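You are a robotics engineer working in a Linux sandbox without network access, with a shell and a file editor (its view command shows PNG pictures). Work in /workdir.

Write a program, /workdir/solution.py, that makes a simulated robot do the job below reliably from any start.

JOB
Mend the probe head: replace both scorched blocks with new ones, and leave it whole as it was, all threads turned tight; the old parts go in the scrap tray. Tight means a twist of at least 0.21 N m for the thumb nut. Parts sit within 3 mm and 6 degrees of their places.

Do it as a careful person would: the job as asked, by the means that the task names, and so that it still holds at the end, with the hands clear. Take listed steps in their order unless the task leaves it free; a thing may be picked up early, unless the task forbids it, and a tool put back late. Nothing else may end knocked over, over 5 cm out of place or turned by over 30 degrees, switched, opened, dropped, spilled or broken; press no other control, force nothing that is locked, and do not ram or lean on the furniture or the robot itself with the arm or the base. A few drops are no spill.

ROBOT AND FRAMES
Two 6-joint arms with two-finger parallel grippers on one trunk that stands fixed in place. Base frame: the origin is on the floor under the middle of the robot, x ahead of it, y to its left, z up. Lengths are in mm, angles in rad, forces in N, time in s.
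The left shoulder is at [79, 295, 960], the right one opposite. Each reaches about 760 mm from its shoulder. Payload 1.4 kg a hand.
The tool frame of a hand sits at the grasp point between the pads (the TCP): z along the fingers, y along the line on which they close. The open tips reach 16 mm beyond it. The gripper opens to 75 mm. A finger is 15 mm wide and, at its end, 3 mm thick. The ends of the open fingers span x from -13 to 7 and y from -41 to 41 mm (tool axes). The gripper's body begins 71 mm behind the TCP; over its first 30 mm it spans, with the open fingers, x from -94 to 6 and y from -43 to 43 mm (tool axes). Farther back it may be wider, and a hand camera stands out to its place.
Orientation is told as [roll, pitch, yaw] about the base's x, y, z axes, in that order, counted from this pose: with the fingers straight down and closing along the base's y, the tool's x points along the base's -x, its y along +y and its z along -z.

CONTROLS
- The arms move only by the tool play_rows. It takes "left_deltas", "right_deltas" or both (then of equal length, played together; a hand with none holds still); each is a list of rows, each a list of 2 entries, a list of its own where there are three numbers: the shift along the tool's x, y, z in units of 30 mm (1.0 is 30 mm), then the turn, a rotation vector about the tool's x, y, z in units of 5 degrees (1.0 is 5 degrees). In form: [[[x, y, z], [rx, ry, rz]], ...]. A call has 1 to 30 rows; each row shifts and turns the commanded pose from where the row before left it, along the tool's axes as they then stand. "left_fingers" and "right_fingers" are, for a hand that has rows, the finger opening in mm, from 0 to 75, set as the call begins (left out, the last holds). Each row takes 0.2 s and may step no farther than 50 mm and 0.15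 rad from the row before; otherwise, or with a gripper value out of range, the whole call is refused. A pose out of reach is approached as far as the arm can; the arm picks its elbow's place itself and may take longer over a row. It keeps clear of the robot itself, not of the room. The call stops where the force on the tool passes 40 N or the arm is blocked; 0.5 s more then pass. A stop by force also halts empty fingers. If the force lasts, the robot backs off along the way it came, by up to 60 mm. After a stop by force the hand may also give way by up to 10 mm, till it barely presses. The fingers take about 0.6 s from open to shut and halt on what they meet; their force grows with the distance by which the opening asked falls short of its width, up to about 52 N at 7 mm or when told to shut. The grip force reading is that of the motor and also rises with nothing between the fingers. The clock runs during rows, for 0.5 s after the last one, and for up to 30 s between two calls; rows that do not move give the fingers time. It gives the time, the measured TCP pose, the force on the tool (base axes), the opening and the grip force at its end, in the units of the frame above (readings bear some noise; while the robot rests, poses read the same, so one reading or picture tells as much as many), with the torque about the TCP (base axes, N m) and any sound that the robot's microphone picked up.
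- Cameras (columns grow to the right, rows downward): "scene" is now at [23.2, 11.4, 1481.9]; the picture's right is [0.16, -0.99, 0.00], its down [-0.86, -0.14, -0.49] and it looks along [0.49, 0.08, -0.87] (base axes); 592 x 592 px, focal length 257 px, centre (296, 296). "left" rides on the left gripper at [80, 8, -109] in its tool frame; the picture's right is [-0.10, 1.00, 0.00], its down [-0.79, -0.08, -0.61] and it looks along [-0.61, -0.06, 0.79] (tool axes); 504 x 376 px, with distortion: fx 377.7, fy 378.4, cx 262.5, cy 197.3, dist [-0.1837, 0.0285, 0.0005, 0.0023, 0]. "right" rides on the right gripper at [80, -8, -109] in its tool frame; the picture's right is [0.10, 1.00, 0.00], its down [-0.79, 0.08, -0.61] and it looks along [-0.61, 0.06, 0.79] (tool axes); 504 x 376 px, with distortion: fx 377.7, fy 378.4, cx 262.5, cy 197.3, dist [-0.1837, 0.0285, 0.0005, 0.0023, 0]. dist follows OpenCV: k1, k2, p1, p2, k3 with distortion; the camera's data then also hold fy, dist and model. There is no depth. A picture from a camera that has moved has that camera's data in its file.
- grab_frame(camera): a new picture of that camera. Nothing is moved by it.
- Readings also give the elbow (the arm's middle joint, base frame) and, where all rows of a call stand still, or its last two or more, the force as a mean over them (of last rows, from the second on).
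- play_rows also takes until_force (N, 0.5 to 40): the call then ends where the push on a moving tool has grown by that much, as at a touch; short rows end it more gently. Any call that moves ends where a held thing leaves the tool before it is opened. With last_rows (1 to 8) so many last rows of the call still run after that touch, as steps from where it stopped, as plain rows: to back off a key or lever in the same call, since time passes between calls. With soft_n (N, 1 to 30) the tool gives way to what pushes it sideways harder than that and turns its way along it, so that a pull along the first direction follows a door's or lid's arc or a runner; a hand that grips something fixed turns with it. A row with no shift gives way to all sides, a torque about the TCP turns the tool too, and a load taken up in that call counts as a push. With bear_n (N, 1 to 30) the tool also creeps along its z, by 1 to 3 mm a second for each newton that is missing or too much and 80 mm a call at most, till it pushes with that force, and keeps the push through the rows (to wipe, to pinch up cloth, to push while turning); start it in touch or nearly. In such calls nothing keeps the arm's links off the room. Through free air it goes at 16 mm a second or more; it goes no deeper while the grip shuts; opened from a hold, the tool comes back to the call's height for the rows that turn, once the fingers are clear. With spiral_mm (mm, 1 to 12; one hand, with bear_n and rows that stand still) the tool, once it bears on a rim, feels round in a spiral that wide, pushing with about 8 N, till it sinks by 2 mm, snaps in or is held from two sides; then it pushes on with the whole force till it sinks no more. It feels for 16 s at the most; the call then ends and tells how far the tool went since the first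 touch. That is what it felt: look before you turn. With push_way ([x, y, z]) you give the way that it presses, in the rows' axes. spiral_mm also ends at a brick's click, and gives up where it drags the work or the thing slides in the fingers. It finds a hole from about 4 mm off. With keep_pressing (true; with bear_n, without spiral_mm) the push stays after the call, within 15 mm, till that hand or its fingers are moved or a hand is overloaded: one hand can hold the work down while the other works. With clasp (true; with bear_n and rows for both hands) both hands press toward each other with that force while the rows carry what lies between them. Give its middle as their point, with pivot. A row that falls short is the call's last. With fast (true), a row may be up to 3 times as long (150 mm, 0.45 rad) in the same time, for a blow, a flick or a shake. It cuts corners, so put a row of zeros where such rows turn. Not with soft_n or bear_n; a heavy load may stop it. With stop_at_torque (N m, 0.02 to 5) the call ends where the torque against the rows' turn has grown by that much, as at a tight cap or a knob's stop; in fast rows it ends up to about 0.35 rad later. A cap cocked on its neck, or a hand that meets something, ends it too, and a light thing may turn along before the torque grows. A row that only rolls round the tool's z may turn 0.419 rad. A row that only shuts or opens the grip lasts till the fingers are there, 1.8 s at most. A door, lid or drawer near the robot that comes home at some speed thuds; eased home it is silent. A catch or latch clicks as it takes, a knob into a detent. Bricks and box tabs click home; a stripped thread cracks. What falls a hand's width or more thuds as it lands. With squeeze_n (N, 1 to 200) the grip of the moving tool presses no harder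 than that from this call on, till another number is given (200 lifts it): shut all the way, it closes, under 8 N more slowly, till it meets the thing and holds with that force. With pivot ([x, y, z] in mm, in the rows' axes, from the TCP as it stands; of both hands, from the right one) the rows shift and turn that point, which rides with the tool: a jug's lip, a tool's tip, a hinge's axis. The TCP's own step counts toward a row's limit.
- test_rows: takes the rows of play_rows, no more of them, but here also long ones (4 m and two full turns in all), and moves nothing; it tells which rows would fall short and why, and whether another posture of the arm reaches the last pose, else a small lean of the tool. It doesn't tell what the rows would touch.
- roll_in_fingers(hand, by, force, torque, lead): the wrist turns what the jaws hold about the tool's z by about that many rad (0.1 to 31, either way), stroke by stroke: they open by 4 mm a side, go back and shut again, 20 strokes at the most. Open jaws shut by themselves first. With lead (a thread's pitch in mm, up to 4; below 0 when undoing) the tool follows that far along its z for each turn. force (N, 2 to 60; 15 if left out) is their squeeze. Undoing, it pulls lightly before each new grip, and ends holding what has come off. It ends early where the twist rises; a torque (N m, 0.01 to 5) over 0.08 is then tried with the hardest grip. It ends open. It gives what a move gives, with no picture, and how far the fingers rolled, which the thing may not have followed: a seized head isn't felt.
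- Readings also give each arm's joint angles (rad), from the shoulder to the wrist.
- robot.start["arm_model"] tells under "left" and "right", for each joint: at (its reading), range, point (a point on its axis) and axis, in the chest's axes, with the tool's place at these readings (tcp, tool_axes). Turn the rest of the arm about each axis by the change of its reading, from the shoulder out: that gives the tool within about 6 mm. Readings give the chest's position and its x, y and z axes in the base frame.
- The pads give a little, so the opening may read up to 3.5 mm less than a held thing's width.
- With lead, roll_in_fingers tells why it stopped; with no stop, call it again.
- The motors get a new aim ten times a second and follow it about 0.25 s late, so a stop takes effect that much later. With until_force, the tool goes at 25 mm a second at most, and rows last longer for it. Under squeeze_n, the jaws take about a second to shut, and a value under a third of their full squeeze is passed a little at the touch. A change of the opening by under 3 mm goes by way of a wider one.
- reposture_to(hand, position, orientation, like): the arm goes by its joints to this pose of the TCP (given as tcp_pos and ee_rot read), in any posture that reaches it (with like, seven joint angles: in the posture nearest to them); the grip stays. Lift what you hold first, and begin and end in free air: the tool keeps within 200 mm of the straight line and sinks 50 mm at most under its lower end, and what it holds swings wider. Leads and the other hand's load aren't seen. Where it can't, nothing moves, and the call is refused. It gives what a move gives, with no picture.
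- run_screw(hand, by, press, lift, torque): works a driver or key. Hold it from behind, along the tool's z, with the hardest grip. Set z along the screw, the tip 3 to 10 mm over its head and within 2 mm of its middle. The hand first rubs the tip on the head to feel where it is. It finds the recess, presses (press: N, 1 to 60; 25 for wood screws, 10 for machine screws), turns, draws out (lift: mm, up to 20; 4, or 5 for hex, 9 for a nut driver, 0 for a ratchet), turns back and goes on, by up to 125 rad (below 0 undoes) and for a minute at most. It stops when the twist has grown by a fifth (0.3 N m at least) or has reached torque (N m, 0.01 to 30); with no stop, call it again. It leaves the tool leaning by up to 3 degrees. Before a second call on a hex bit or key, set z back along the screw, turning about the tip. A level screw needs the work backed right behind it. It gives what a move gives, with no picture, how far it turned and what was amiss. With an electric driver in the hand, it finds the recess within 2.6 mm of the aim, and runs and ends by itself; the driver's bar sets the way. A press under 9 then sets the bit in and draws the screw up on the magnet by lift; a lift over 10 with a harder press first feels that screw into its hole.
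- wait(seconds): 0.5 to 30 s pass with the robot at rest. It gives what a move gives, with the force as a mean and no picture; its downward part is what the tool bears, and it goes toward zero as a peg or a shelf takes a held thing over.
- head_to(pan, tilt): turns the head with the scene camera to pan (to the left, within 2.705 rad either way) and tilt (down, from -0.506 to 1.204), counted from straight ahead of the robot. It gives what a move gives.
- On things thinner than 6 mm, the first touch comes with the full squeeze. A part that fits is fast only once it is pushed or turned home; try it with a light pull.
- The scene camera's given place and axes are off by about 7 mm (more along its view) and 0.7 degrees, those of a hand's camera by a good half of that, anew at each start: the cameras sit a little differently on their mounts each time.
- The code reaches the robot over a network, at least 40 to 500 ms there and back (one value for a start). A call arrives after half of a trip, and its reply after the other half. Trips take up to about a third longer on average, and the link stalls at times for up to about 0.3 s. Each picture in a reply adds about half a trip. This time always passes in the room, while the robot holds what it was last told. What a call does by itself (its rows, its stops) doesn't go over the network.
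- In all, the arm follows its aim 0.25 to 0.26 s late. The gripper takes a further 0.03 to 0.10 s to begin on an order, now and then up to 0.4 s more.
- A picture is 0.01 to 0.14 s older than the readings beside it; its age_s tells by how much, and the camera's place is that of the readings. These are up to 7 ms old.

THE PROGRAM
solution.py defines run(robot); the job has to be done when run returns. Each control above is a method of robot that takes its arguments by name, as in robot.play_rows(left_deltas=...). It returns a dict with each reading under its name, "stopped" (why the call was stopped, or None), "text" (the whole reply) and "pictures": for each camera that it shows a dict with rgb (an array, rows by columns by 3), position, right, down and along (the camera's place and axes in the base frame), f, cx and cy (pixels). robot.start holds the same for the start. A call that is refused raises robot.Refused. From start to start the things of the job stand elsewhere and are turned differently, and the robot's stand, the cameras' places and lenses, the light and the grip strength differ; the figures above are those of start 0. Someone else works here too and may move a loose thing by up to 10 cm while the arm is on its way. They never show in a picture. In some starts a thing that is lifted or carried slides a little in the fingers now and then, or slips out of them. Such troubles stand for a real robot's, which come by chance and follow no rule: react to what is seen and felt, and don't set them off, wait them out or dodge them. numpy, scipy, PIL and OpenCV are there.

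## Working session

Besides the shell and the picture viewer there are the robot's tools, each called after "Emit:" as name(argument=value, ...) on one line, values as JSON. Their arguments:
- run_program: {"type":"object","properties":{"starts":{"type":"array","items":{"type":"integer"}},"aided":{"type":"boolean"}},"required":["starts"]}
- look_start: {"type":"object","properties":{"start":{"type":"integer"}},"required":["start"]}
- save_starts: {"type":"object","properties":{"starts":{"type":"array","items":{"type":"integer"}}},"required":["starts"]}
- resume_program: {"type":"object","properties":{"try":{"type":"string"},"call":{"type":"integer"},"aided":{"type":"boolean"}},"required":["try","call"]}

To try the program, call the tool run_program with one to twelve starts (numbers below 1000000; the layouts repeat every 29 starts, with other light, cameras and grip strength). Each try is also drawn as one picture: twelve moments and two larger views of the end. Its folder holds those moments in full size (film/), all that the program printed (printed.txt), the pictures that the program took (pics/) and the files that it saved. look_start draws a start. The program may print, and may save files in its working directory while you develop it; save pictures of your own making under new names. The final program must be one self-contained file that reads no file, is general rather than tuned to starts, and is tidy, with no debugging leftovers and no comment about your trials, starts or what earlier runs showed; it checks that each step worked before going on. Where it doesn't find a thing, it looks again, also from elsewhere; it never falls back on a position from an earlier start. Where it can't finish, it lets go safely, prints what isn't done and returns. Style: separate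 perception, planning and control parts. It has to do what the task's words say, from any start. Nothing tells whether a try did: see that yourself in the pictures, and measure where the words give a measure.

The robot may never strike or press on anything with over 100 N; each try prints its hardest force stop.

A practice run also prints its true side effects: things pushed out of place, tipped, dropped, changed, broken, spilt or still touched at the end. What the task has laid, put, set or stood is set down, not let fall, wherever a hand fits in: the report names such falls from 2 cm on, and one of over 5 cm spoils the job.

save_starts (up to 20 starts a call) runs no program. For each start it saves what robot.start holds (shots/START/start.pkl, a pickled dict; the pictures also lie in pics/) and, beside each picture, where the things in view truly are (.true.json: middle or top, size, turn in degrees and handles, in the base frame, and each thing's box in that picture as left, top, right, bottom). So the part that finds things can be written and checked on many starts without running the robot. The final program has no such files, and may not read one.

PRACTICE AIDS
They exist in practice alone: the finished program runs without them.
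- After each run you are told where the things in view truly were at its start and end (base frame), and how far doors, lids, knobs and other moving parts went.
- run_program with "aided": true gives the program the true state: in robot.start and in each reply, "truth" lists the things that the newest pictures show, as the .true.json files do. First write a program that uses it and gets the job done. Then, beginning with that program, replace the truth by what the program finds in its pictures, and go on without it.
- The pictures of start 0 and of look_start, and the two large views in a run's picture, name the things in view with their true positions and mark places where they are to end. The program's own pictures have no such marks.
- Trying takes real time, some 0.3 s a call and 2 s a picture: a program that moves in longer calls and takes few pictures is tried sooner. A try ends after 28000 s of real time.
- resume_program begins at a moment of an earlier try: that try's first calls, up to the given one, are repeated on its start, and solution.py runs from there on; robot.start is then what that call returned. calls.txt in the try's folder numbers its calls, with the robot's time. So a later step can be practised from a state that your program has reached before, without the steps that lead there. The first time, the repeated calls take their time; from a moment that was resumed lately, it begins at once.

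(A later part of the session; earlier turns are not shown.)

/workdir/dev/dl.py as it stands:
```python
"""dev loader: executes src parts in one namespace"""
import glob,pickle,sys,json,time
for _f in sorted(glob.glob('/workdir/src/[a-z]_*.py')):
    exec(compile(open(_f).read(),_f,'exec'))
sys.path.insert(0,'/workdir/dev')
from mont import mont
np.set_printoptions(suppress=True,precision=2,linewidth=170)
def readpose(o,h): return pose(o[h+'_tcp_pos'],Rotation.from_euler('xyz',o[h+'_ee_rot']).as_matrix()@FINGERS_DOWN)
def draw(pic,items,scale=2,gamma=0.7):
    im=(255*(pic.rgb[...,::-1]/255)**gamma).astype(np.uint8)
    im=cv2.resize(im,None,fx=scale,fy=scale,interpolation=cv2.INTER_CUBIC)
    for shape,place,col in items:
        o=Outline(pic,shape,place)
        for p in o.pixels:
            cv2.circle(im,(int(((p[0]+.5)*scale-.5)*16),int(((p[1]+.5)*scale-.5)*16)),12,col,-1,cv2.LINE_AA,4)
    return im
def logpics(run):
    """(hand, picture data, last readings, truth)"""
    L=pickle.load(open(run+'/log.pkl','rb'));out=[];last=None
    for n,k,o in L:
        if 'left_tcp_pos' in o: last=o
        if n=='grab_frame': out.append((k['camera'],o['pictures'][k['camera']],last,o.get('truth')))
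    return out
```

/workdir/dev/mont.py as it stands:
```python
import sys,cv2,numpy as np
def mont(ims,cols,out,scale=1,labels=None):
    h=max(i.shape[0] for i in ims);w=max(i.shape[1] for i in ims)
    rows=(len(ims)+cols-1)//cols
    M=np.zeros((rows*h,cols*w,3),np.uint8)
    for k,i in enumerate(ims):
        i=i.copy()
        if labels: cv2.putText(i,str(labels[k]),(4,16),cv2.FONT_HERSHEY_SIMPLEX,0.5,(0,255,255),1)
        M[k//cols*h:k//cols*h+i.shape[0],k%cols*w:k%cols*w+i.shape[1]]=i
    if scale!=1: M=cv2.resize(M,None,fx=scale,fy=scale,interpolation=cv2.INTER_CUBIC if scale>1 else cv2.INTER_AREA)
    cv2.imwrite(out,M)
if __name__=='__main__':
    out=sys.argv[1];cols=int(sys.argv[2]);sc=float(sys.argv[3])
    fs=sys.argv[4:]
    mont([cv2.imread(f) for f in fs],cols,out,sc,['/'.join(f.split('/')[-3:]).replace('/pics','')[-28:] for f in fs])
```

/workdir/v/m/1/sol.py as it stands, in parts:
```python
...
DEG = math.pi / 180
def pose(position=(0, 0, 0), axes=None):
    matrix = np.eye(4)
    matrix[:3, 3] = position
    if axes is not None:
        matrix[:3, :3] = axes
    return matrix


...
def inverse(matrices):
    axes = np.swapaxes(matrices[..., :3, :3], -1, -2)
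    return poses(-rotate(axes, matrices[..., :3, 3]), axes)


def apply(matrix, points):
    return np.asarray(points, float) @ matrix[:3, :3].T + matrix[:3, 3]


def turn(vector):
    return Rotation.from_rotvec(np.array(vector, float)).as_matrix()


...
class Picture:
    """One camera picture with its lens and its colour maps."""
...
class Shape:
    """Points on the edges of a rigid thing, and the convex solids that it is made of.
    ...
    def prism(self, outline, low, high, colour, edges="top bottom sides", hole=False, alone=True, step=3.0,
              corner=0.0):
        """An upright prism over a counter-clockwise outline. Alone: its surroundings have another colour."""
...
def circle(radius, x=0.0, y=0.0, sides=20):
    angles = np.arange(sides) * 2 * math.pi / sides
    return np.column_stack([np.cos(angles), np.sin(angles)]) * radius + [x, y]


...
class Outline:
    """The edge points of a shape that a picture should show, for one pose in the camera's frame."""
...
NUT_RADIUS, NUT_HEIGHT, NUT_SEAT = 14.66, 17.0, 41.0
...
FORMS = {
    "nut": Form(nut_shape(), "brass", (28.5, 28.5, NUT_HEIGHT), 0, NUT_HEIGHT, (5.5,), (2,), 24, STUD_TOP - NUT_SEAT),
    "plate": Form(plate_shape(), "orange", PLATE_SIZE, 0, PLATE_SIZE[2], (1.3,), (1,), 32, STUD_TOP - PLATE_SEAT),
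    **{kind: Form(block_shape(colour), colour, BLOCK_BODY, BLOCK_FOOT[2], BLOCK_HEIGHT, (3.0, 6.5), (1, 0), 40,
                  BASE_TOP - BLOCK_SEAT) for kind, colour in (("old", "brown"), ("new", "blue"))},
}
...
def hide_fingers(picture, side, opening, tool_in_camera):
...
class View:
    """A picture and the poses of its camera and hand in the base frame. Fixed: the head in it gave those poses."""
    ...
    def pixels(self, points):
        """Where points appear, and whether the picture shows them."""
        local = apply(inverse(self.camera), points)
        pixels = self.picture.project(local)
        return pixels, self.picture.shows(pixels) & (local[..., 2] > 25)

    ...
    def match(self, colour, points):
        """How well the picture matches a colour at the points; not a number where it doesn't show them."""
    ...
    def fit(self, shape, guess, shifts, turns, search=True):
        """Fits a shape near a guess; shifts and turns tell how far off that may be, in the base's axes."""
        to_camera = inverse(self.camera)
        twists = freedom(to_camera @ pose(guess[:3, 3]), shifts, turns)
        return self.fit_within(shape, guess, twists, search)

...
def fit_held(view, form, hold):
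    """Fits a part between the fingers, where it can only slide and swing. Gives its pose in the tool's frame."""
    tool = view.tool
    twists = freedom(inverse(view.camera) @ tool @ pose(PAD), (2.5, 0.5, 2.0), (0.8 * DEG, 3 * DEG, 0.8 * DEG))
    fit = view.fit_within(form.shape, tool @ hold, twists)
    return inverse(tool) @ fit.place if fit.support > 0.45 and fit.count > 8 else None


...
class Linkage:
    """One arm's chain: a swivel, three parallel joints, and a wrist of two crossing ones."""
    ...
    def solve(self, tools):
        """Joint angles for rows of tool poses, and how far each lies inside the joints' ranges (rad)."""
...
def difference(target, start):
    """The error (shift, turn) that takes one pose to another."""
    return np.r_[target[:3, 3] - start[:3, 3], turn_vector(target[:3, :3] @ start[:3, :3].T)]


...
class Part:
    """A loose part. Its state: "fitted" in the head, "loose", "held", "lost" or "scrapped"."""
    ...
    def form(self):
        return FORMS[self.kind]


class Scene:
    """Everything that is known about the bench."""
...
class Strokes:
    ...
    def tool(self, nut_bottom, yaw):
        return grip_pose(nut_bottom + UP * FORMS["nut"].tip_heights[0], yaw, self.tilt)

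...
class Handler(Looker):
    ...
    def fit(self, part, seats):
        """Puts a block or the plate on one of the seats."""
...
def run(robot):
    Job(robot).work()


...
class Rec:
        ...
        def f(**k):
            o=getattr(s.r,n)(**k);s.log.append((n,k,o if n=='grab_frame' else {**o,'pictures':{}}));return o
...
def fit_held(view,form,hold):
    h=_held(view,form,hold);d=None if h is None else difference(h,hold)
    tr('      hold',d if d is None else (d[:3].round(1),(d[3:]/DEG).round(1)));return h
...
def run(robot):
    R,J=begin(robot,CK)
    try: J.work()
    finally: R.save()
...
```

```bash
cd /workdir && cat > dev/vw.py <<'E'
"""rebuild views of a run from its notes"""
from dl import *
_C={}
def load(run):
    if run not in _C:
        _C.clear();d=run if run.startswith('/') else f'/workdir/runs/{run}'
        _C[run]=(pickle.load(open(d+'/log.pkl','rb')),pickle.load(open(d+'/notes.pkl','rb')))
    return _C[run]
def view(run,n):
    L,N=load(run);k=N[n];o=L[k['i']][2];pic=Picture(o['pictures'][k['side']]);hide_fingers(pic,k['side'],k['opening'],k['tic'])
    v=View(pic,k['camera'],k['tool'],k['fixed']);S=Scene(k['head']);S.trays=dict(k['trays']);S.leaflet=k['leaflet']
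    for name,kind,state,place,secure,seat in k['parts']:
        p=Part(name,kind,place,seat);p.state=state;p.secure=secure;S.parts.append(p)
    k['truth']=o.get('truth')
    return v,S,k
def crop(v,items,centre,half=60,scale=4,text='',gamma=.65,mask=False):
    pic=v.picture;c=v.pixels(np.array([centre]))[0][0];x0,y0=(np.rint(c)-half).astype(int)
    im=(255*(np.clip(pic.rgb[...,::-1],0,255)/255)**gamma).astype(np.uint8)
    if mask: im[pic.hidden]=im[pic.hidden]//2+np.uint8([60,0,60])
    im=cv2.warpAffine(im,np.array([[scale,0,(.5-x0)*scale-.5],[0,scale,(.5-y0)*scale-.5]],float),(2*half*scale,)*2,flags=cv2.INTER_CUBIC)
    for shape,place,col in items:
        for p in Outline(pic,shape,inverse(v.camera)@place).pixels:
            cv2.circle(im,(int(((p[0]-x0+.5)*scale-.5)*16),int(((p[1]-y0+.5)*scale-.5)*16)),18,col,-1,cv2.LINE_AA,4)
    cv2.putText(im,text,(4,14),0,.5,(255,255,255),1,cv2.LINE_AA)
    return im
def sheet(ims,cols,name='a'):
    ims=list(ims)+[ims[0]*0]*(-len(ims)%cols)
    cv2.imwrite(f'/workdir/v/{name}.png',np.vstack([np.hstack(ims[i:i+cols]) for i in range(0,len(ims),cols)]))
E
cat > dev/a_tmp.py <<'E'
from vw import *
ims=[]
for run,ns in(('016_start14',(337,343,359,481)),('016_start0',(173,217,243,260))):
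  for n in ns:
    v,S,k=view(run,n);form=FORMS[k['load']];h=fit_held(v,form,k['hold'])
    items=[(form.shape,v.tool@k['hold'],(0,0,255))]+([(form.shape,v.tool@h,(0,255,0))] if h is not None else [])
    ims.append(crop(v,items,apply(v.tool@k['hold'],form.middle),64,3,f'{run} {n}'))
sheet(ims,4)
E
cd dev && python a_tmp.py
```

```text
(no output)
```

View /workdir/v/a.png

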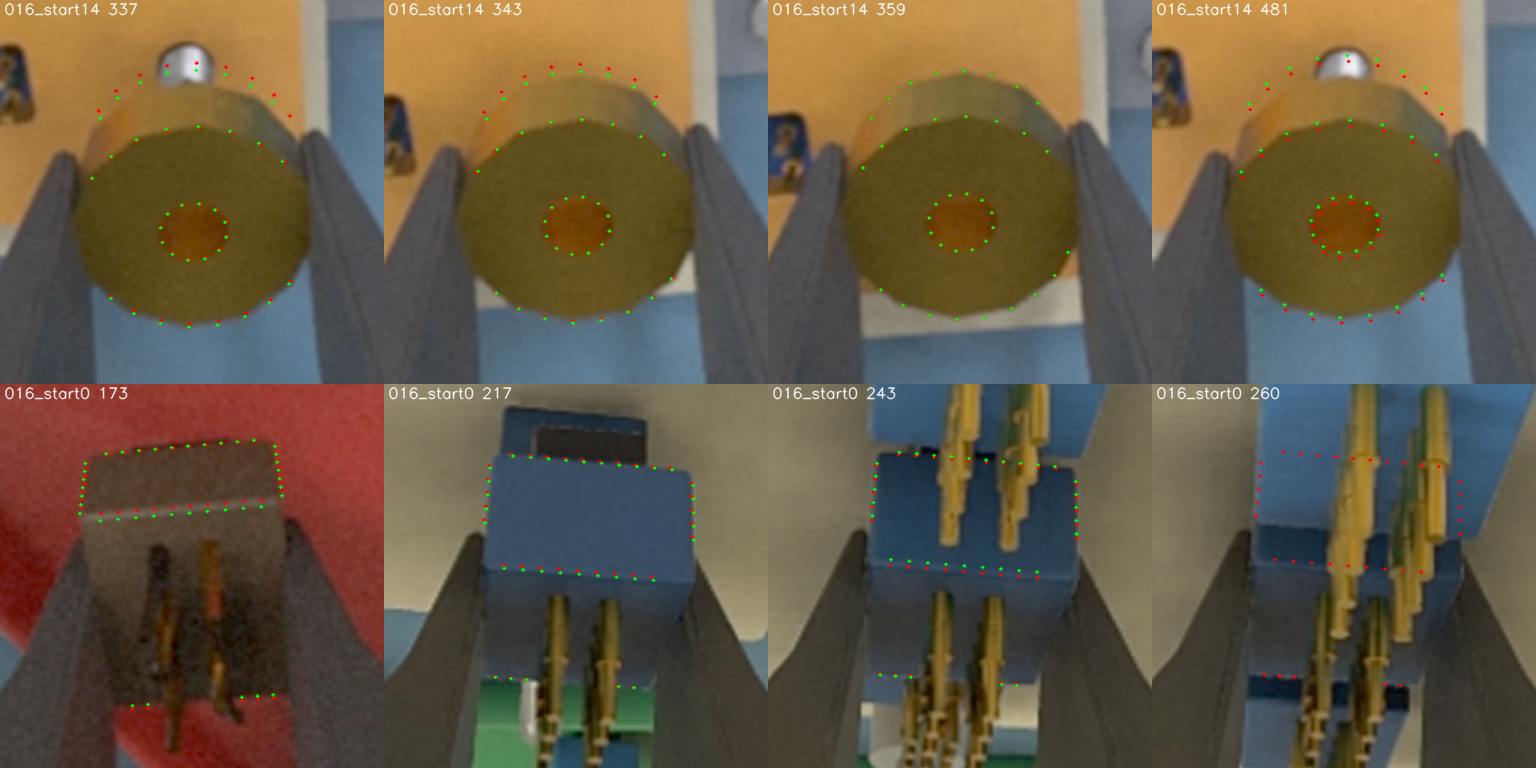

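```bash
cd /workdir && cat > dev/a_tmp.py <<'E'
from vw import *
def nut(low,r=NUT_RADIUS):
    s=Shape().prism(circle(r,sides=24),low,17,'brass','top bottom',alone=False,step=2);return s.prism(circle(4.3,sides=12),0,17,'brass','top',hole=True,alone=False)
lows=(0,2,3,4,5,6,7);ims=[]
for run in('016_start14','016_start0','016_start2'):
  L,N=load(run);c=0
  for n in N:
    if N[n]['caller'].startswith('see_nut<straddle') or N[n]['caller'].startswith('see_nut<tighten'):
        v,S,k=view(run,n);p=[p for p in S.parts if p.name==k['without']][0]
        fs=[v.fit(nut(l),p.seat,(.5,.5,.5),.1*DEG,False) for l in lows]
        print(run,n,round(math.acos(-v.tool[2,2])/DEG),[round(f.support,2) for f in fs],difference(fs[4].place,p.seat)[:3].round(1))
        if c%2==0 and len(ims)<12: ims.append(crop(v,[(nut(5),fs[4].place,(0,255,0))],apply(p.seat,[0,0,10]),60,3,f'{run} {n}'))
        c+=1
sheet(ims,4)
E
cd dev && python a_tmp.py
cat > b_tmp.py <<'E'
from vw import *
import re
for run in('016_start0','016_start14','016_start2'):
  L,N=load(run);st=L[0][2]
  chest=pose(st["chest position"], Rotation.from_matrix(np.transpose(st["chest axes"])).as_matrix())
  K={h:Linkage(st['arm_model'][h],chest) for h in('left','right')}
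  ns=[int(m.group(1)) for l in open(f'/workdir/runs/{run}/trace.txt') for m in [re.match(r'\[(\d+)\] t=\d+ . nudge<settle',l)] if m]
  for h in K:
    D=[]
    for n in ns:
        k=L[n][1]
        if h+'_deltas' not in k: continue
        j=n-1
        while h+'_tcp_pos' not in L[j][2]: j-=1
        A=readpose(L[j][2],h);B=readpose(L[n][2],h);C=A.copy()
        for a,b in k[h+'_deltas']: C=C@pose(np.array(a)*30,turn(np.array(b)*5*DEG))
        qa,qb,qc=K[h].solve(np.array([A,B,C]))[0]
        D.append(np.r_[qc-qa,qb-qa]*1000)
    D=np.array(D);print(run,h,len(D))
    for j in range(6):
        c,m=D[:,j],D[:,6+j]*np.sign(D[:,j]);c=np.abs(c);o=f'  j{j+1}'
        for lo,hi in((0,1),(1,2),(2,4),(4,7),(7,12),(12,30)):
            s=(c>=lo)&(c<hi);o+=f' | {c[s].mean():4.1f}->{m[s].mean():5.1f}±{m[s].std():3.1f}({s.sum():2d})' if s.sum()>1 else ' |'+' '*20
        print(o)
E
python b_tmp.py
```

```text
016_start14 14 1 [0.72, 0.65, 0.64, 0.66, 0.69, 0.7, 0.68] [ 0.1 -0.1  0.1]
016_start14 17 0 [0.72, 0.69, 0.73, 0.78, 0.81, 0.81, 0.79] [ 0. -0.  0.]
016_start14 20 1 [0.75, 0.7, 0.7, 0.73, 0.77, 0.78, 0.77] [-0. -0.  0.]
016_start14 80 9 [0.77, 0.73, 0.69, 0.7, 0.78, 0.8, 0.79] [0.1 0.2 0. ]
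016_start14 83 10 [0.72, 0.71, 0.64, 0.6, 0.65, 0.67, 0.64] [-0.   0.1  0.2]
016_start14 86 10 [0.65, 0.62, 0.59, 0.6, 0.64, 0.66, 0.63] [-0.2 -0.1  0. ]
016_start14 536 0 [0.72, 0.7, 0.68, 0.69, 0.72, 0.74, 0.73] [0.1 0.2 0.1]
016_start14 622 10 [0.72, 0.72, 0.66, 0.65, 0.7, 0.73, 0.74] [0.  0.1 0. ]
016_start0 14 1 [0.74, 0.71, 0.68, 0.66, 0.69, 0.7, 0.68] [ 0.  -0.1  0.1]
016_start0 17 0 [0.71, 0.67, 0.68, 0.73, 0.76, 0.77, 0.76] [ 0.  -0.1 -0. ]
016_start0 20 1 [0.7, 0.68, 0.66, 0.7, 0.75, 0.76, 0.72] [-0.  -0.1  0.1]
016_start0 79 20 [0.73, 0.74, 0.71, 0.68, 0.79, 0.8, 0.73] [0.1 0.1 0.1]
016_start0 82 20 [0.65, 0.73, 0.67, 0.61, 0.66, 0.7, 0.64] [0.  0.2 0.1]
016_start0 85 20 [0.64, 0.7, 0.7, 0.63, 0.66, 0.69, 0.64] [ 0.1 -0.   0. ]
016_start0 449 0 [0.74, 0.71, 0.67, 0.68, 0.7, 0.72, 0.69] [ 0.1 -0.   0.1]
016_start0 665 25 [0.76, 0.74, 0.71, 0.67, 0.79, 0.81, 0.74] [0.4 0.5 0.4]
016_start2 14 15 [0.67, 0.65, 0.65, 0.64, 0.66, 0.7, 0.65] [ 0.1 -0.   0.1]
016_start2 17 16 [0.67, 0.7, 0.71, 0.69, 0.64, 0.64, 0.62] [-0.2  0.3  0.1]
016_start2 20 15 [0.72, 0.74, 0.68, 0.69, 0.77, 0.79, 0.77] [-0.1 -0.1 -0. ]
016_start2 79 0 [0.75, 0.72, 0.71, 0.78, 0.82, 0.82, 0.8] [-0.1  0.1 -0. ]
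016_start2 82 1 [0.73, 0.66, 0.61, 0.62, 0.66, 0.69, 0.68] [0.  0.1 0. ]
016_start2 85 0 [0.69, 0.69, 0.65, 0.62, 0.65, 0.68, 0.66] [-0.   0.  -0.2]
016_start2 387 16 [0.6, 0.63, 0.63, 0.61, 0.65, 0.67, 0.63] [ 0.4 -0.3  0.2]
016_start2 822 2 [0.17, 0.19, 0.2, 0.2, 0.18, 0.15, 0.15] [ 0.9  2.  -0.9]
016_start2 825 2 [0.23, 0.21, 0.22, 0.21, 0.2, 0.22, 0.23] [ 0.7 -0.   0. ]
016_start0 left 37
  j1 |  0.6->  0.8±1.9(15) |  1.4->  1.4±1.1(11) |  2.9->  3.1±1.7(10) |                     |                     |                    
  j2 |  0.7->  0.9±2.4( 3) |  1.5->  0.6±3.5( 9) |  2.6->  2.8±3.8(14) |  5.9->  5.2±2.5( 7) |  9.9->  5.6±3.7( 3) |                    
  j3 |  0.3->  0.1±1.8( 4) |  1.6->  1.9±1.9( 3) |  2.7-> -1.2±5.1(10) |  5.9->  6.0±4.8(10) |  9.0-> 16.4±3.8( 5) | 16.4-> 14.6±8.6( 5)
  j4 |  0.6-> -0.4±0.0( 2) |  1.7->  2.6±2.2( 3) |  2.9->  1.7±5.0( 7) |  5.8->  3.9±5.5(15) |  9.1->  9.2±4.6( 7) | 15.6-> 18.3±1.1( 3)
  j5 |  0.5->  0.5±0.7( 7) |  1.4->  0.5±1.7( 9) |  2.8->  3.5±2.9(12) |  5.4->  2.4±1.5( 5) |  9.0->  6.0±4.7( 3) |                    
  j6 |  0.5->  0.5±1.7( 8) |  1.6->  1.1±2.4( 8) |  2.8->  2.1±1.9(14) |  5.4->  3.8±3.4( 5) |                     |                    
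016_start0 right 113
  j1 |  0.4->  0.3±1.1(65) |  1.5->  2.0±1.0(33) |  2.9->  2.2±1.9(14) |                     |                     |                    
  j2 |  0.5-> -0.2±2.0(23) |  1.5->  2.2±4.7(28) |  2.9->  4.0±3.9(25) |  5.0->  6.0±6.0(24) |  8.8->  7.9±4.9(10) | 18.1-> 15.6±5.9( 3)
  j3 |  0.6-> -3.3±9.3(12) |  1.4->  5.3±11.3(10) |  3.0->  7.5±8.3(16) |  5.0->  8.5±9.5(25) |  9.5-> 14.8±10.5(25) | 16.3-> 21.3±11.2(23)
  j4 |  0.4-> -1.5±5.5( 9) |  1.6->  1.6±5.0(16) |  3.2->  2.4±8.4(20) |  5.2->  6.4±8.3(29) |  8.7->  7.3±9.0(21) | 15.1-> 18.3±8.7(17)
  j5 |  0.5->  0.7±1.6(22) |  1.4->  1.0±3.0(20) |  2.8->  0.7±1.7(42) |  5.1->  3.7±3.4(18) |  8.7->  7.2±3.5( 8) | 16.7-> 11.5±0.6( 2)
  j6 |  0.4->  1.1±2.0(27) |  1.4->  1.3±2.2(20) |  3.1->  2.3±3.6(41) |  5.0->  4.4±3.3(20) |  7.8->  8.3±3.7( 5) |                    
016_start14 left 57
  j1 |  0.4->  0.8±1.8(23) |  1.5->  1.5±1.2(20) |  2.7->  3.0±1.3(10) |  4.6->  5.3±2.1( 2) |                     | 22.6-> 20.6±0.5( 2)
  j2 |  0.3-> -0.6±2.2(17) |  1.6->  0.5±1.1(11) |  2.6->  2.8±1.9(18) |  4.5->  4.3±2.8( 7) |  7.5->  8.7±0.8( 2) | 15.1-> 16.5±3.1( 2)
  j3 |  0.4->  0.1±3.3(17) |  1.3-> -0.1±4.4( 7) |  3.0->  0.9±2.0(14) |  5.1->  4.3±4.5(15) | 10.3-> 12.5±4.4( 4) |                    
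  j4 |  0.7->  0.1±1.3( 4) |  1.6-> -1.3±2.1( 9) |  2.8->  2.4±3.4(19) |  5.6->  2.5±4.4(11) |  8.9->  7.5±5.9(11) | 12.4->  7.9±7.3( 3)
  j5 |  0.6->  0.3±1.3(17) |  1.5->  1.1±2.9(12) |  2.7->  0.7±1.6(15) |  4.8->  2.6±2.4( 6) |  9.1->  7.4±4.3( 5) |                    
  j6 |  0.6->  0.1±1.5( 8) |  1.6->  1.1±1.9(16) |  2.9->  1.2±1.5(14) |  5.1->  4.0±4.2(13) |  9.2-> 10.7±2.0( 3) | 17.3-> 14.3±5.5( 3)
016_start14 right 47
  j1 |  0.5->  0.6±1.3(27) |  1.5->  1.6±1.1(13) |  2.4->  3.3±1.1( 6) |                     |                     |                    
  j2 |  0.5-> -0.4±2.0(16) |  1.3->  0.5±2.6( 7) |  3.0->  0.1±3.9( 9) |  5.4->  4.2±4.3(10) |  9.0->  7.8±0.4( 4) |                    
  j3 |  0.5-> -4.5±6.0( 4) |  1.5-> -2.9±4.1( 6) |  2.9->  3.4±5.6(10) |  5.3->  4.2±8.5( 9) |  9.9-> 12.5±6.7( 8) | 16.7-> 19.5±9.8(10)
  j4 |  0.5->  1.1±3.6( 6) |  1.7->  2.1±4.0( 5) |  3.3->  4.3±7.9( 7) |  5.7->  5.0±5.3(13) |  9.6-> 11.7±9.8( 8) | 15.7-> 13.3±7.1( 8)
  j5 |  0.5-> -0.1±1.2(15) |  1.4->  1.3±1.6(17) |  2.6-> -0.1±1.3( 3) |  4.9->  3.7±3.8( 9) |                     | 21.7-> 18.7±4.7( 2)
  j6 |  0.4->  0.6±1.7(14) |  1.4->  1.0±1.9(14) |  2.8->  1.5±1.5(13) |  4.3->  4.0±3.8( 3) |  9.8->  9.2±0.1( 2) |                    
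016_start2 left 5
  j1 |  0.6-> -0.1±0.3( 3) |                     |                     |                     |                     |                    
  j2 |                     |  1.9->  6.9±0.6( 2) |                     |                     |                     |                    
  j3 |                     |                     |                     |  4.6->  7.6±14.4( 2) |                     | 16.6-> 19.4±2.4( 2)
  j4 |                     |                     |                     |                     |  8.3->  5.4±4.7( 3) |                    
  j5 |                     |                     |  2.8->  0.7±0.7( 2) |                     |                     |                    
  j6 |                     |                     |  2.8->  1.0±1.4( 3) |                     |                     |                    
016_start2 right 218
  j1 |  0.5->  0.4±1.0(109) |  1.4->  1.4±1.2(61) |  2.7->  2.9±1.5(26) |  5.3->  5.0±1.4( 8) |  9.1->  9.0±1.0( 5) | 18.0-> 16.4±4.1( 8)
  j2 |  0.4->  0.1±1.6(35) |  1.5->  1.3±2.8(36) |  2.9->  2.1±3.8(57) |  5.3->  4.3±4.7(46) |  9.4->  7.2±4.5(28) | 19.0-> 17.2±5.1(12)
  j3 |  0.5->  3.5±8.0(13) |  1.5->  1.2±6.3(22) |  3.0->  6.1±6.8(47) |  5.5->  6.2±6.5(42) |  9.0-> 11.4±7.9(50) | 17.8-> 18.9±8.5(34)
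  j4 |  0.4->  0.5±3.7(27) |  1.5->  2.1±5.7(14) |  3.0->  3.1±5.1(55) |  5.2->  5.9±6.0(52) |  8.7->  9.4±5.9(33) | 17.6-> 16.9±7.2(28)
  j5 |  0.5->  0.3±1.5(46) |  1.5->  1.0±2.0(44) |  2.8->  1.5±1.6(45) |  5.3->  4.1±3.3(39) |  9.5->  6.5±4.2(18) | 18.6-> 15.6±7.1(15)
  j6 |  0.6->  0.2±1.9(71) |  1.5->  0.7±1.4(50) |  2.8->  1.9±2.6(39) |  5.2->  4.0±3.0(32) |  9.3->  8.7±3.9(19) | 15.9-> 11.1±2.5( 5)
```

View /workdir/v/a.png

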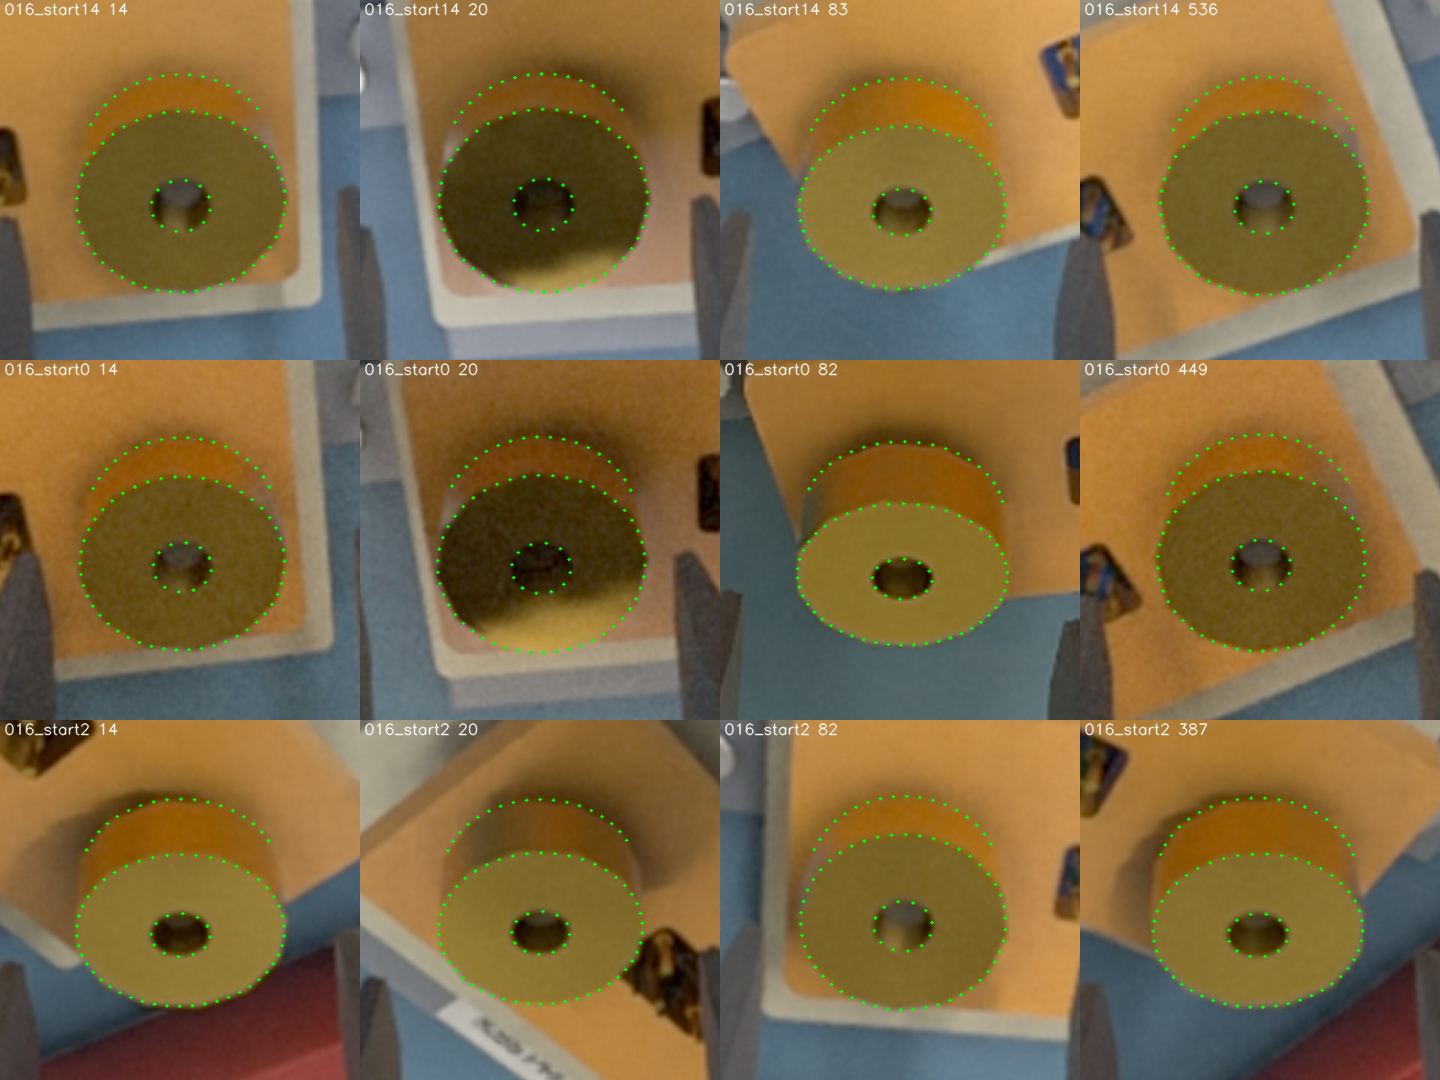

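```bash
cd /workdir/dev && cat > b_tmp.py <<'E'
from vw import *
import re
for run in('016_start0','016_start2'):
  L,N=load(run);st=L[0][2]
  chest=pose(st["chest position"], Rotation.from_matrix(np.transpose(st["chest axes"])).as_matrix())
  K={h:Linkage(st['arm_model'][h],chest) for h in('left','right')}
  D=[]
  for n in range(1,len(L)):
    if L[n][0]=='wait' and L[n-1][0]=='play_rows':
        h='left' if 'left_deltas' in L[n-1][1] else 'right'
        D.append(difference(readpose(L[n][2],h),readpose(L[n-1][2],h))[:3])
  D=np.array(D);print(run,len(D),np.percentile(np.linalg.norm(D,axis=1),[25,50,75,90,100]))
L,N=load('016_start0');h='right';st=L[0][2]
chest=pose(st["chest position"], Rotation.from_matrix(np.transpose(st["chest axes"])).as_matrix());K=Linkage(st['arm_model'][h],chest)
C=readpose(L[215][2],h);q0=K.solve(C)[0]
for n in range(216,258):
    k=L[n][1]
    for a,b in k.get(h+'_deltas',[]): C=C@pose(np.array(a)*30,turn(np.array(b)*5*DEG))
    if h+'_tcp_pos' in L[n][2] and L[n][0]!='grab_frame':
        qc=K.solve(C)[0];q=K.solve(readpose(L[n][2],h))[0]
        print(n,L[n][0][:4],len(k.get(h+'_deltas',[])),L[n][2]['clock'],'cmd',((qc-q0)*1000).round(),'q',((q-q0)*1000).round(),'lag',((qc-q)*1000).round())
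E
python b_tmp.py
```

```text
016_start0 86 [0.1  0.22 0.44 0.71 2.06]
016_start2 146 [0.14 0.22 0.5  0.87 1.75]
216 wait 0 415.2 cmd [0. 0. 0. 0. 0. 0.] q [-0.  0. -1.  1. -0. -0.] lag [ 0. -0.  1. -1.  0.  0.]
218 play 2 416.4 cmd [  3. -23.  48. -36.  17.   9.] q [  0.  -9.  27. -22.  11.   7.] lag [  3. -13.  22. -14.   6.   1.]
219 play 5 418.0 cmd [   3.    5.   99. -115.   17.    9.] q [   2.    5.  100. -115.   12.    9.] lag [ 1.  1. -1.  1.  5. -0.]
220 play 1 418.9 cmd [   5.   10.   99. -120.   22.   11.] q [   5.   12.   89. -112.   23.   18.] lag [-1. -2. 10. -8. -1. -8.]
221 play 1 419.6 cmd [   3.    8.  108. -126.   17.    5.] q [   2.   10.  111. -130.   25.   17.] lag [  1.  -2.  -3.   3.  -8. -12.]
222 play 1 420.4 cmd [   4.    9.   97. -117.   11.    1.] q [   4.    8.  108. -130.   21.   12.] lag [  1.   0. -11.  13. -10. -11.]
223 play 1 421.2 cmd [   4.   10.   89. -107.    9.    1.] q [   4.   10.   85. -113.   20.    6.] lag [  1.   0.   3.   6. -11.  -6.]
224 play 1 422.0 cmd [   4.   10.  102. -113.    8.    6.] q [   4.   11.  103. -116.   17.    7.] lag [-0. -1. -1.  3. -9. -2.]
225 play 1 422.8 cmd [   4.    9.   99. -117.    9.    9.] q [   5.   12.   89. -115.   18.   15.] lag [-1. -3. 10. -1. -9. -6.]
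226 wait 0 424.0 cmd [   4.    9.   99. -117.    9.    9.] q [   5.   12.   88. -115.   18.   15.] lag [-1. -3. 11. -2. -9. -6.]
228 play 1 425.0 cmd [   7.    4.  115. -126.   12.    6.] q [   5.   12.   91. -113.   17.   10.] lag [  2.  -8.  24. -13.  -5.  -4.]
229 play 1 425.8 cmd [  10.   -0.  129. -136.   16.    7.] q [   8.   13.  101. -113.   17.   15.] lag [  2. -13.  27. -23.  -1.  -8.]
230 play 1 426.6 cmd [  10.   -5.  133. -146.   20.    3.] q [   9.   -3.  134. -141.   20.    7.] lag [ 1. -2. -1. -5. -0. -3.]
231 play 1 427.4 cmd [  10.    5.  108. -130.   22.    8.] q [  10.    8.   95. -122.   23.   16.] lag [-0. -3. 13. -8. -1. -8.]
232 play 1 428.2 cmd [   9.    4.  119. -132.   21.    4.] q [   7.    9.  105. -124.   21.   16.] lag [  2.  -5.  14.  -8.  -0. -12.]
233 play 1 429.0 cmd [  10.    2.  120. -132.   21.    0.] q [   9.   12.   94. -118.   23.   12.] lag [  1. -10.  26. -14.  -2. -12.]
234 wait 0 430.1 cmd [  10.    2.  120. -132.   21.    0.] q [   9.   12.   94. -118.   23.   12.] lag [  1. -10.  26. -14.  -2. -12.]
236 play 1 431.2 cmd [   9.    1.  122. -128.   17.   -2.] q [  10.    5.  118. -133.   22.    9.] lag [ -1.  -4.   3.   5.  -6. -11.]
237 play 1 431.9 cmd [   7.    6.  101. -111.   13.   -1.] q [   7.    9.   84. -104.   18.   10.] lag [  0.  -3.  18.  -7.  -6. -10.]
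238 play 1 432.7 cmd [   8.    8.  112. -120.   12.   -0.] q [   6.    9.  109. -115.   19.   10.] lag [  2.  -1.   3.  -5.  -6. -10.]
239 play 1 433.5 cmd [  10.   10.  101. -120.   12.   -1.] q [   8.   11.   91. -119.   18.    5.] lag [ 2. -1. 10. -1. -7. -6.]
240 play 1 434.3 cmd [  10.   10.  105. -116.   11.    4.] q [  10.   12.  101. -119.   19.    6.] lag [ 0. -2.  4.  4. -7. -3.]
241 play 1 435.1 cmd [   9.    9.  101. -111.   11.    7.] q [   8.   11.   91. -112.   19.    6.] lag [ 0. -2. 10.  1. -8.  1.]
242 wait 0 436.3 cmd [   9.    9.  101. -111.   11.    7.] q [   8.   11.   91. -112.   19.    6.] lag [ 0. -2. 10.  1. -8.  1.]
244 play 1 437.3 cmd [  -2.    1.  113. -118.  -23.    0.] q [  -0.   12.   98. -114.   -9.    6.] lag [ -2. -11.  14.  -4. -13.  -5.]
245 play 1 438.1 cmd [  -5.   -7.  119. -126.  -31.   -8.] q [  -5.    0.  111. -122.  -18.    4.] lag [ -0.  -7.   8.  -4. -12. -12.]
246 play 1 438.9 cmd [  -5.   -6.  114. -127.  -31.  -15.] q [  -7.   -1.  107. -124.  -23.   -8.] lag [ 2. -5.  7. -2. -8. -8.]
247 play 1 439.6 cmd [  -2.   -4.  114. -126.  -26.  -13.] q [  -5.   -0.  100. -119.  -23.   -7.] lag [ 3. -4. 14. -7. -3. -5.]
248 play 1 440.5 cmd [  -1.   -3.  120. -130.  -21.  -10.] q [  -4.    2.  102. -121.  -21.   -8.] lag [ 3. -5. 18. -9. -0. -2.]
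249 play 1 441.2 cmd [  -1.   -3.  124. -132.  -18.   -7.] q [  -4.    3.  102. -123.  -21.   -7.] lag [ 3. -7. 22. -9.  3.  1.]
250 play 2 442.2 cmd [  -1.    1.  128. -140.  -18.   -7.] q [  -4.    7.  108. -128.  -21.   -7.] lag [  3.  -6.  20. -12.   3.   1.]
251 play 1 443.0 cmd [  -1.    4.  131. -147.  -18.   -7.] q [  -4.    7.  113. -133.  -21.   -7.] lag [  3.  -3.  18. -14.   3.   1.]
252 play 1 443.8 cmd [  -1.    2.  129. -143.  -18.   -7.] q [  -4.    7.  112. -132.  -21.   -7.] lag [  3.  -5.  18. -11.   3.   0.]
253 play 24 449.2 cmd [  -1.    2.  129. -143.  -18.   -7.] q [  -3.   12.  103. -135.   -6.   -2.] lag [  2. -10.  26.  -8. -12.  -4.]
254 play 1 450.0 cmd [  -1.    6.  132. -150.  -18.   -7.] q [  -1.   15.  111. -140.   -7.   -2.] lag [ -0. -10.  22.  -9. -12.  -5.]
255 play 1 450.8 cmd [  -1.    9.  135. -156.  -18.   -7.] q [  -2.   18.  112. -145.   -7.   -3.] lag [  1.  -8.  23. -12. -12.  -4.]
256 play 1 451.6 cmd [  -1.   13.  138. -163.  -18.   -7.] q [  -1.   16.  123. -157.   -2.   -2.] lag [  0.  -3.  15.  -6. -16.  -4.]
257 play 1 452.4 cmd [  -1.   17.  141. -169.  -18.   -7.] q [  -2.   14.  130. -163.   -3.   -3.] lag [  1.   3.  11.  -6. -15.  -3.]
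```

```bash
cd /workdir; ls; wc -l src/*.py dev/*.py
```

```text
dev
old
pics
runs
shots
solution.py
src
start0
v
   106 src/a_geometry.py
   304 src/b_vision.py
   150 src/c_models.py
   227 src/d_finding.py
   157 src/e_kinematics.py
   256 src/f_planning.py
   148 src/g_grasps.py
   174 src/h_arm.py
   214 src/i_looking.py
   224 src/j_handling.py
   156 src/k_nuts.py
   154 src/l_job.py
    14 dev/a_tmp.py
    21 dev/b_tmp.py
    41 dev/ba.py
     9 dev/build.py
    23 dev/dl.py
    19 dev/lagj.py
    22 dev/lagk.py
    32 dev/lagm.py
    12 dev/layouts.py
     9 dev/lg.py
   139 dev/mock.py
    15 dev/mont.py
    40 dev/plan1.py
    12 dev/rec.py
    20 dev/t1.py
    11 dev/t10.py
    12 dev/t11.py
    28 dev/t12.py
    14 dev/t13.py
    18 dev/t14.py
     4 dev/t15.py
     7 dev/t2.py
    26 dev/t3.py
    19 dev/t4.py
    65 dev/t5.py
    27 dev/t6.py
    27 dev/t7.py
    24 dev/t8.py
    13 dev/t9.py
    75 dev/tail.py
    19 dev/truths.py
    28 dev/vw.py
    42 dev/wrap.py
    34 dev/x1.py
    82 dev/xlib.py
  3273 total
```

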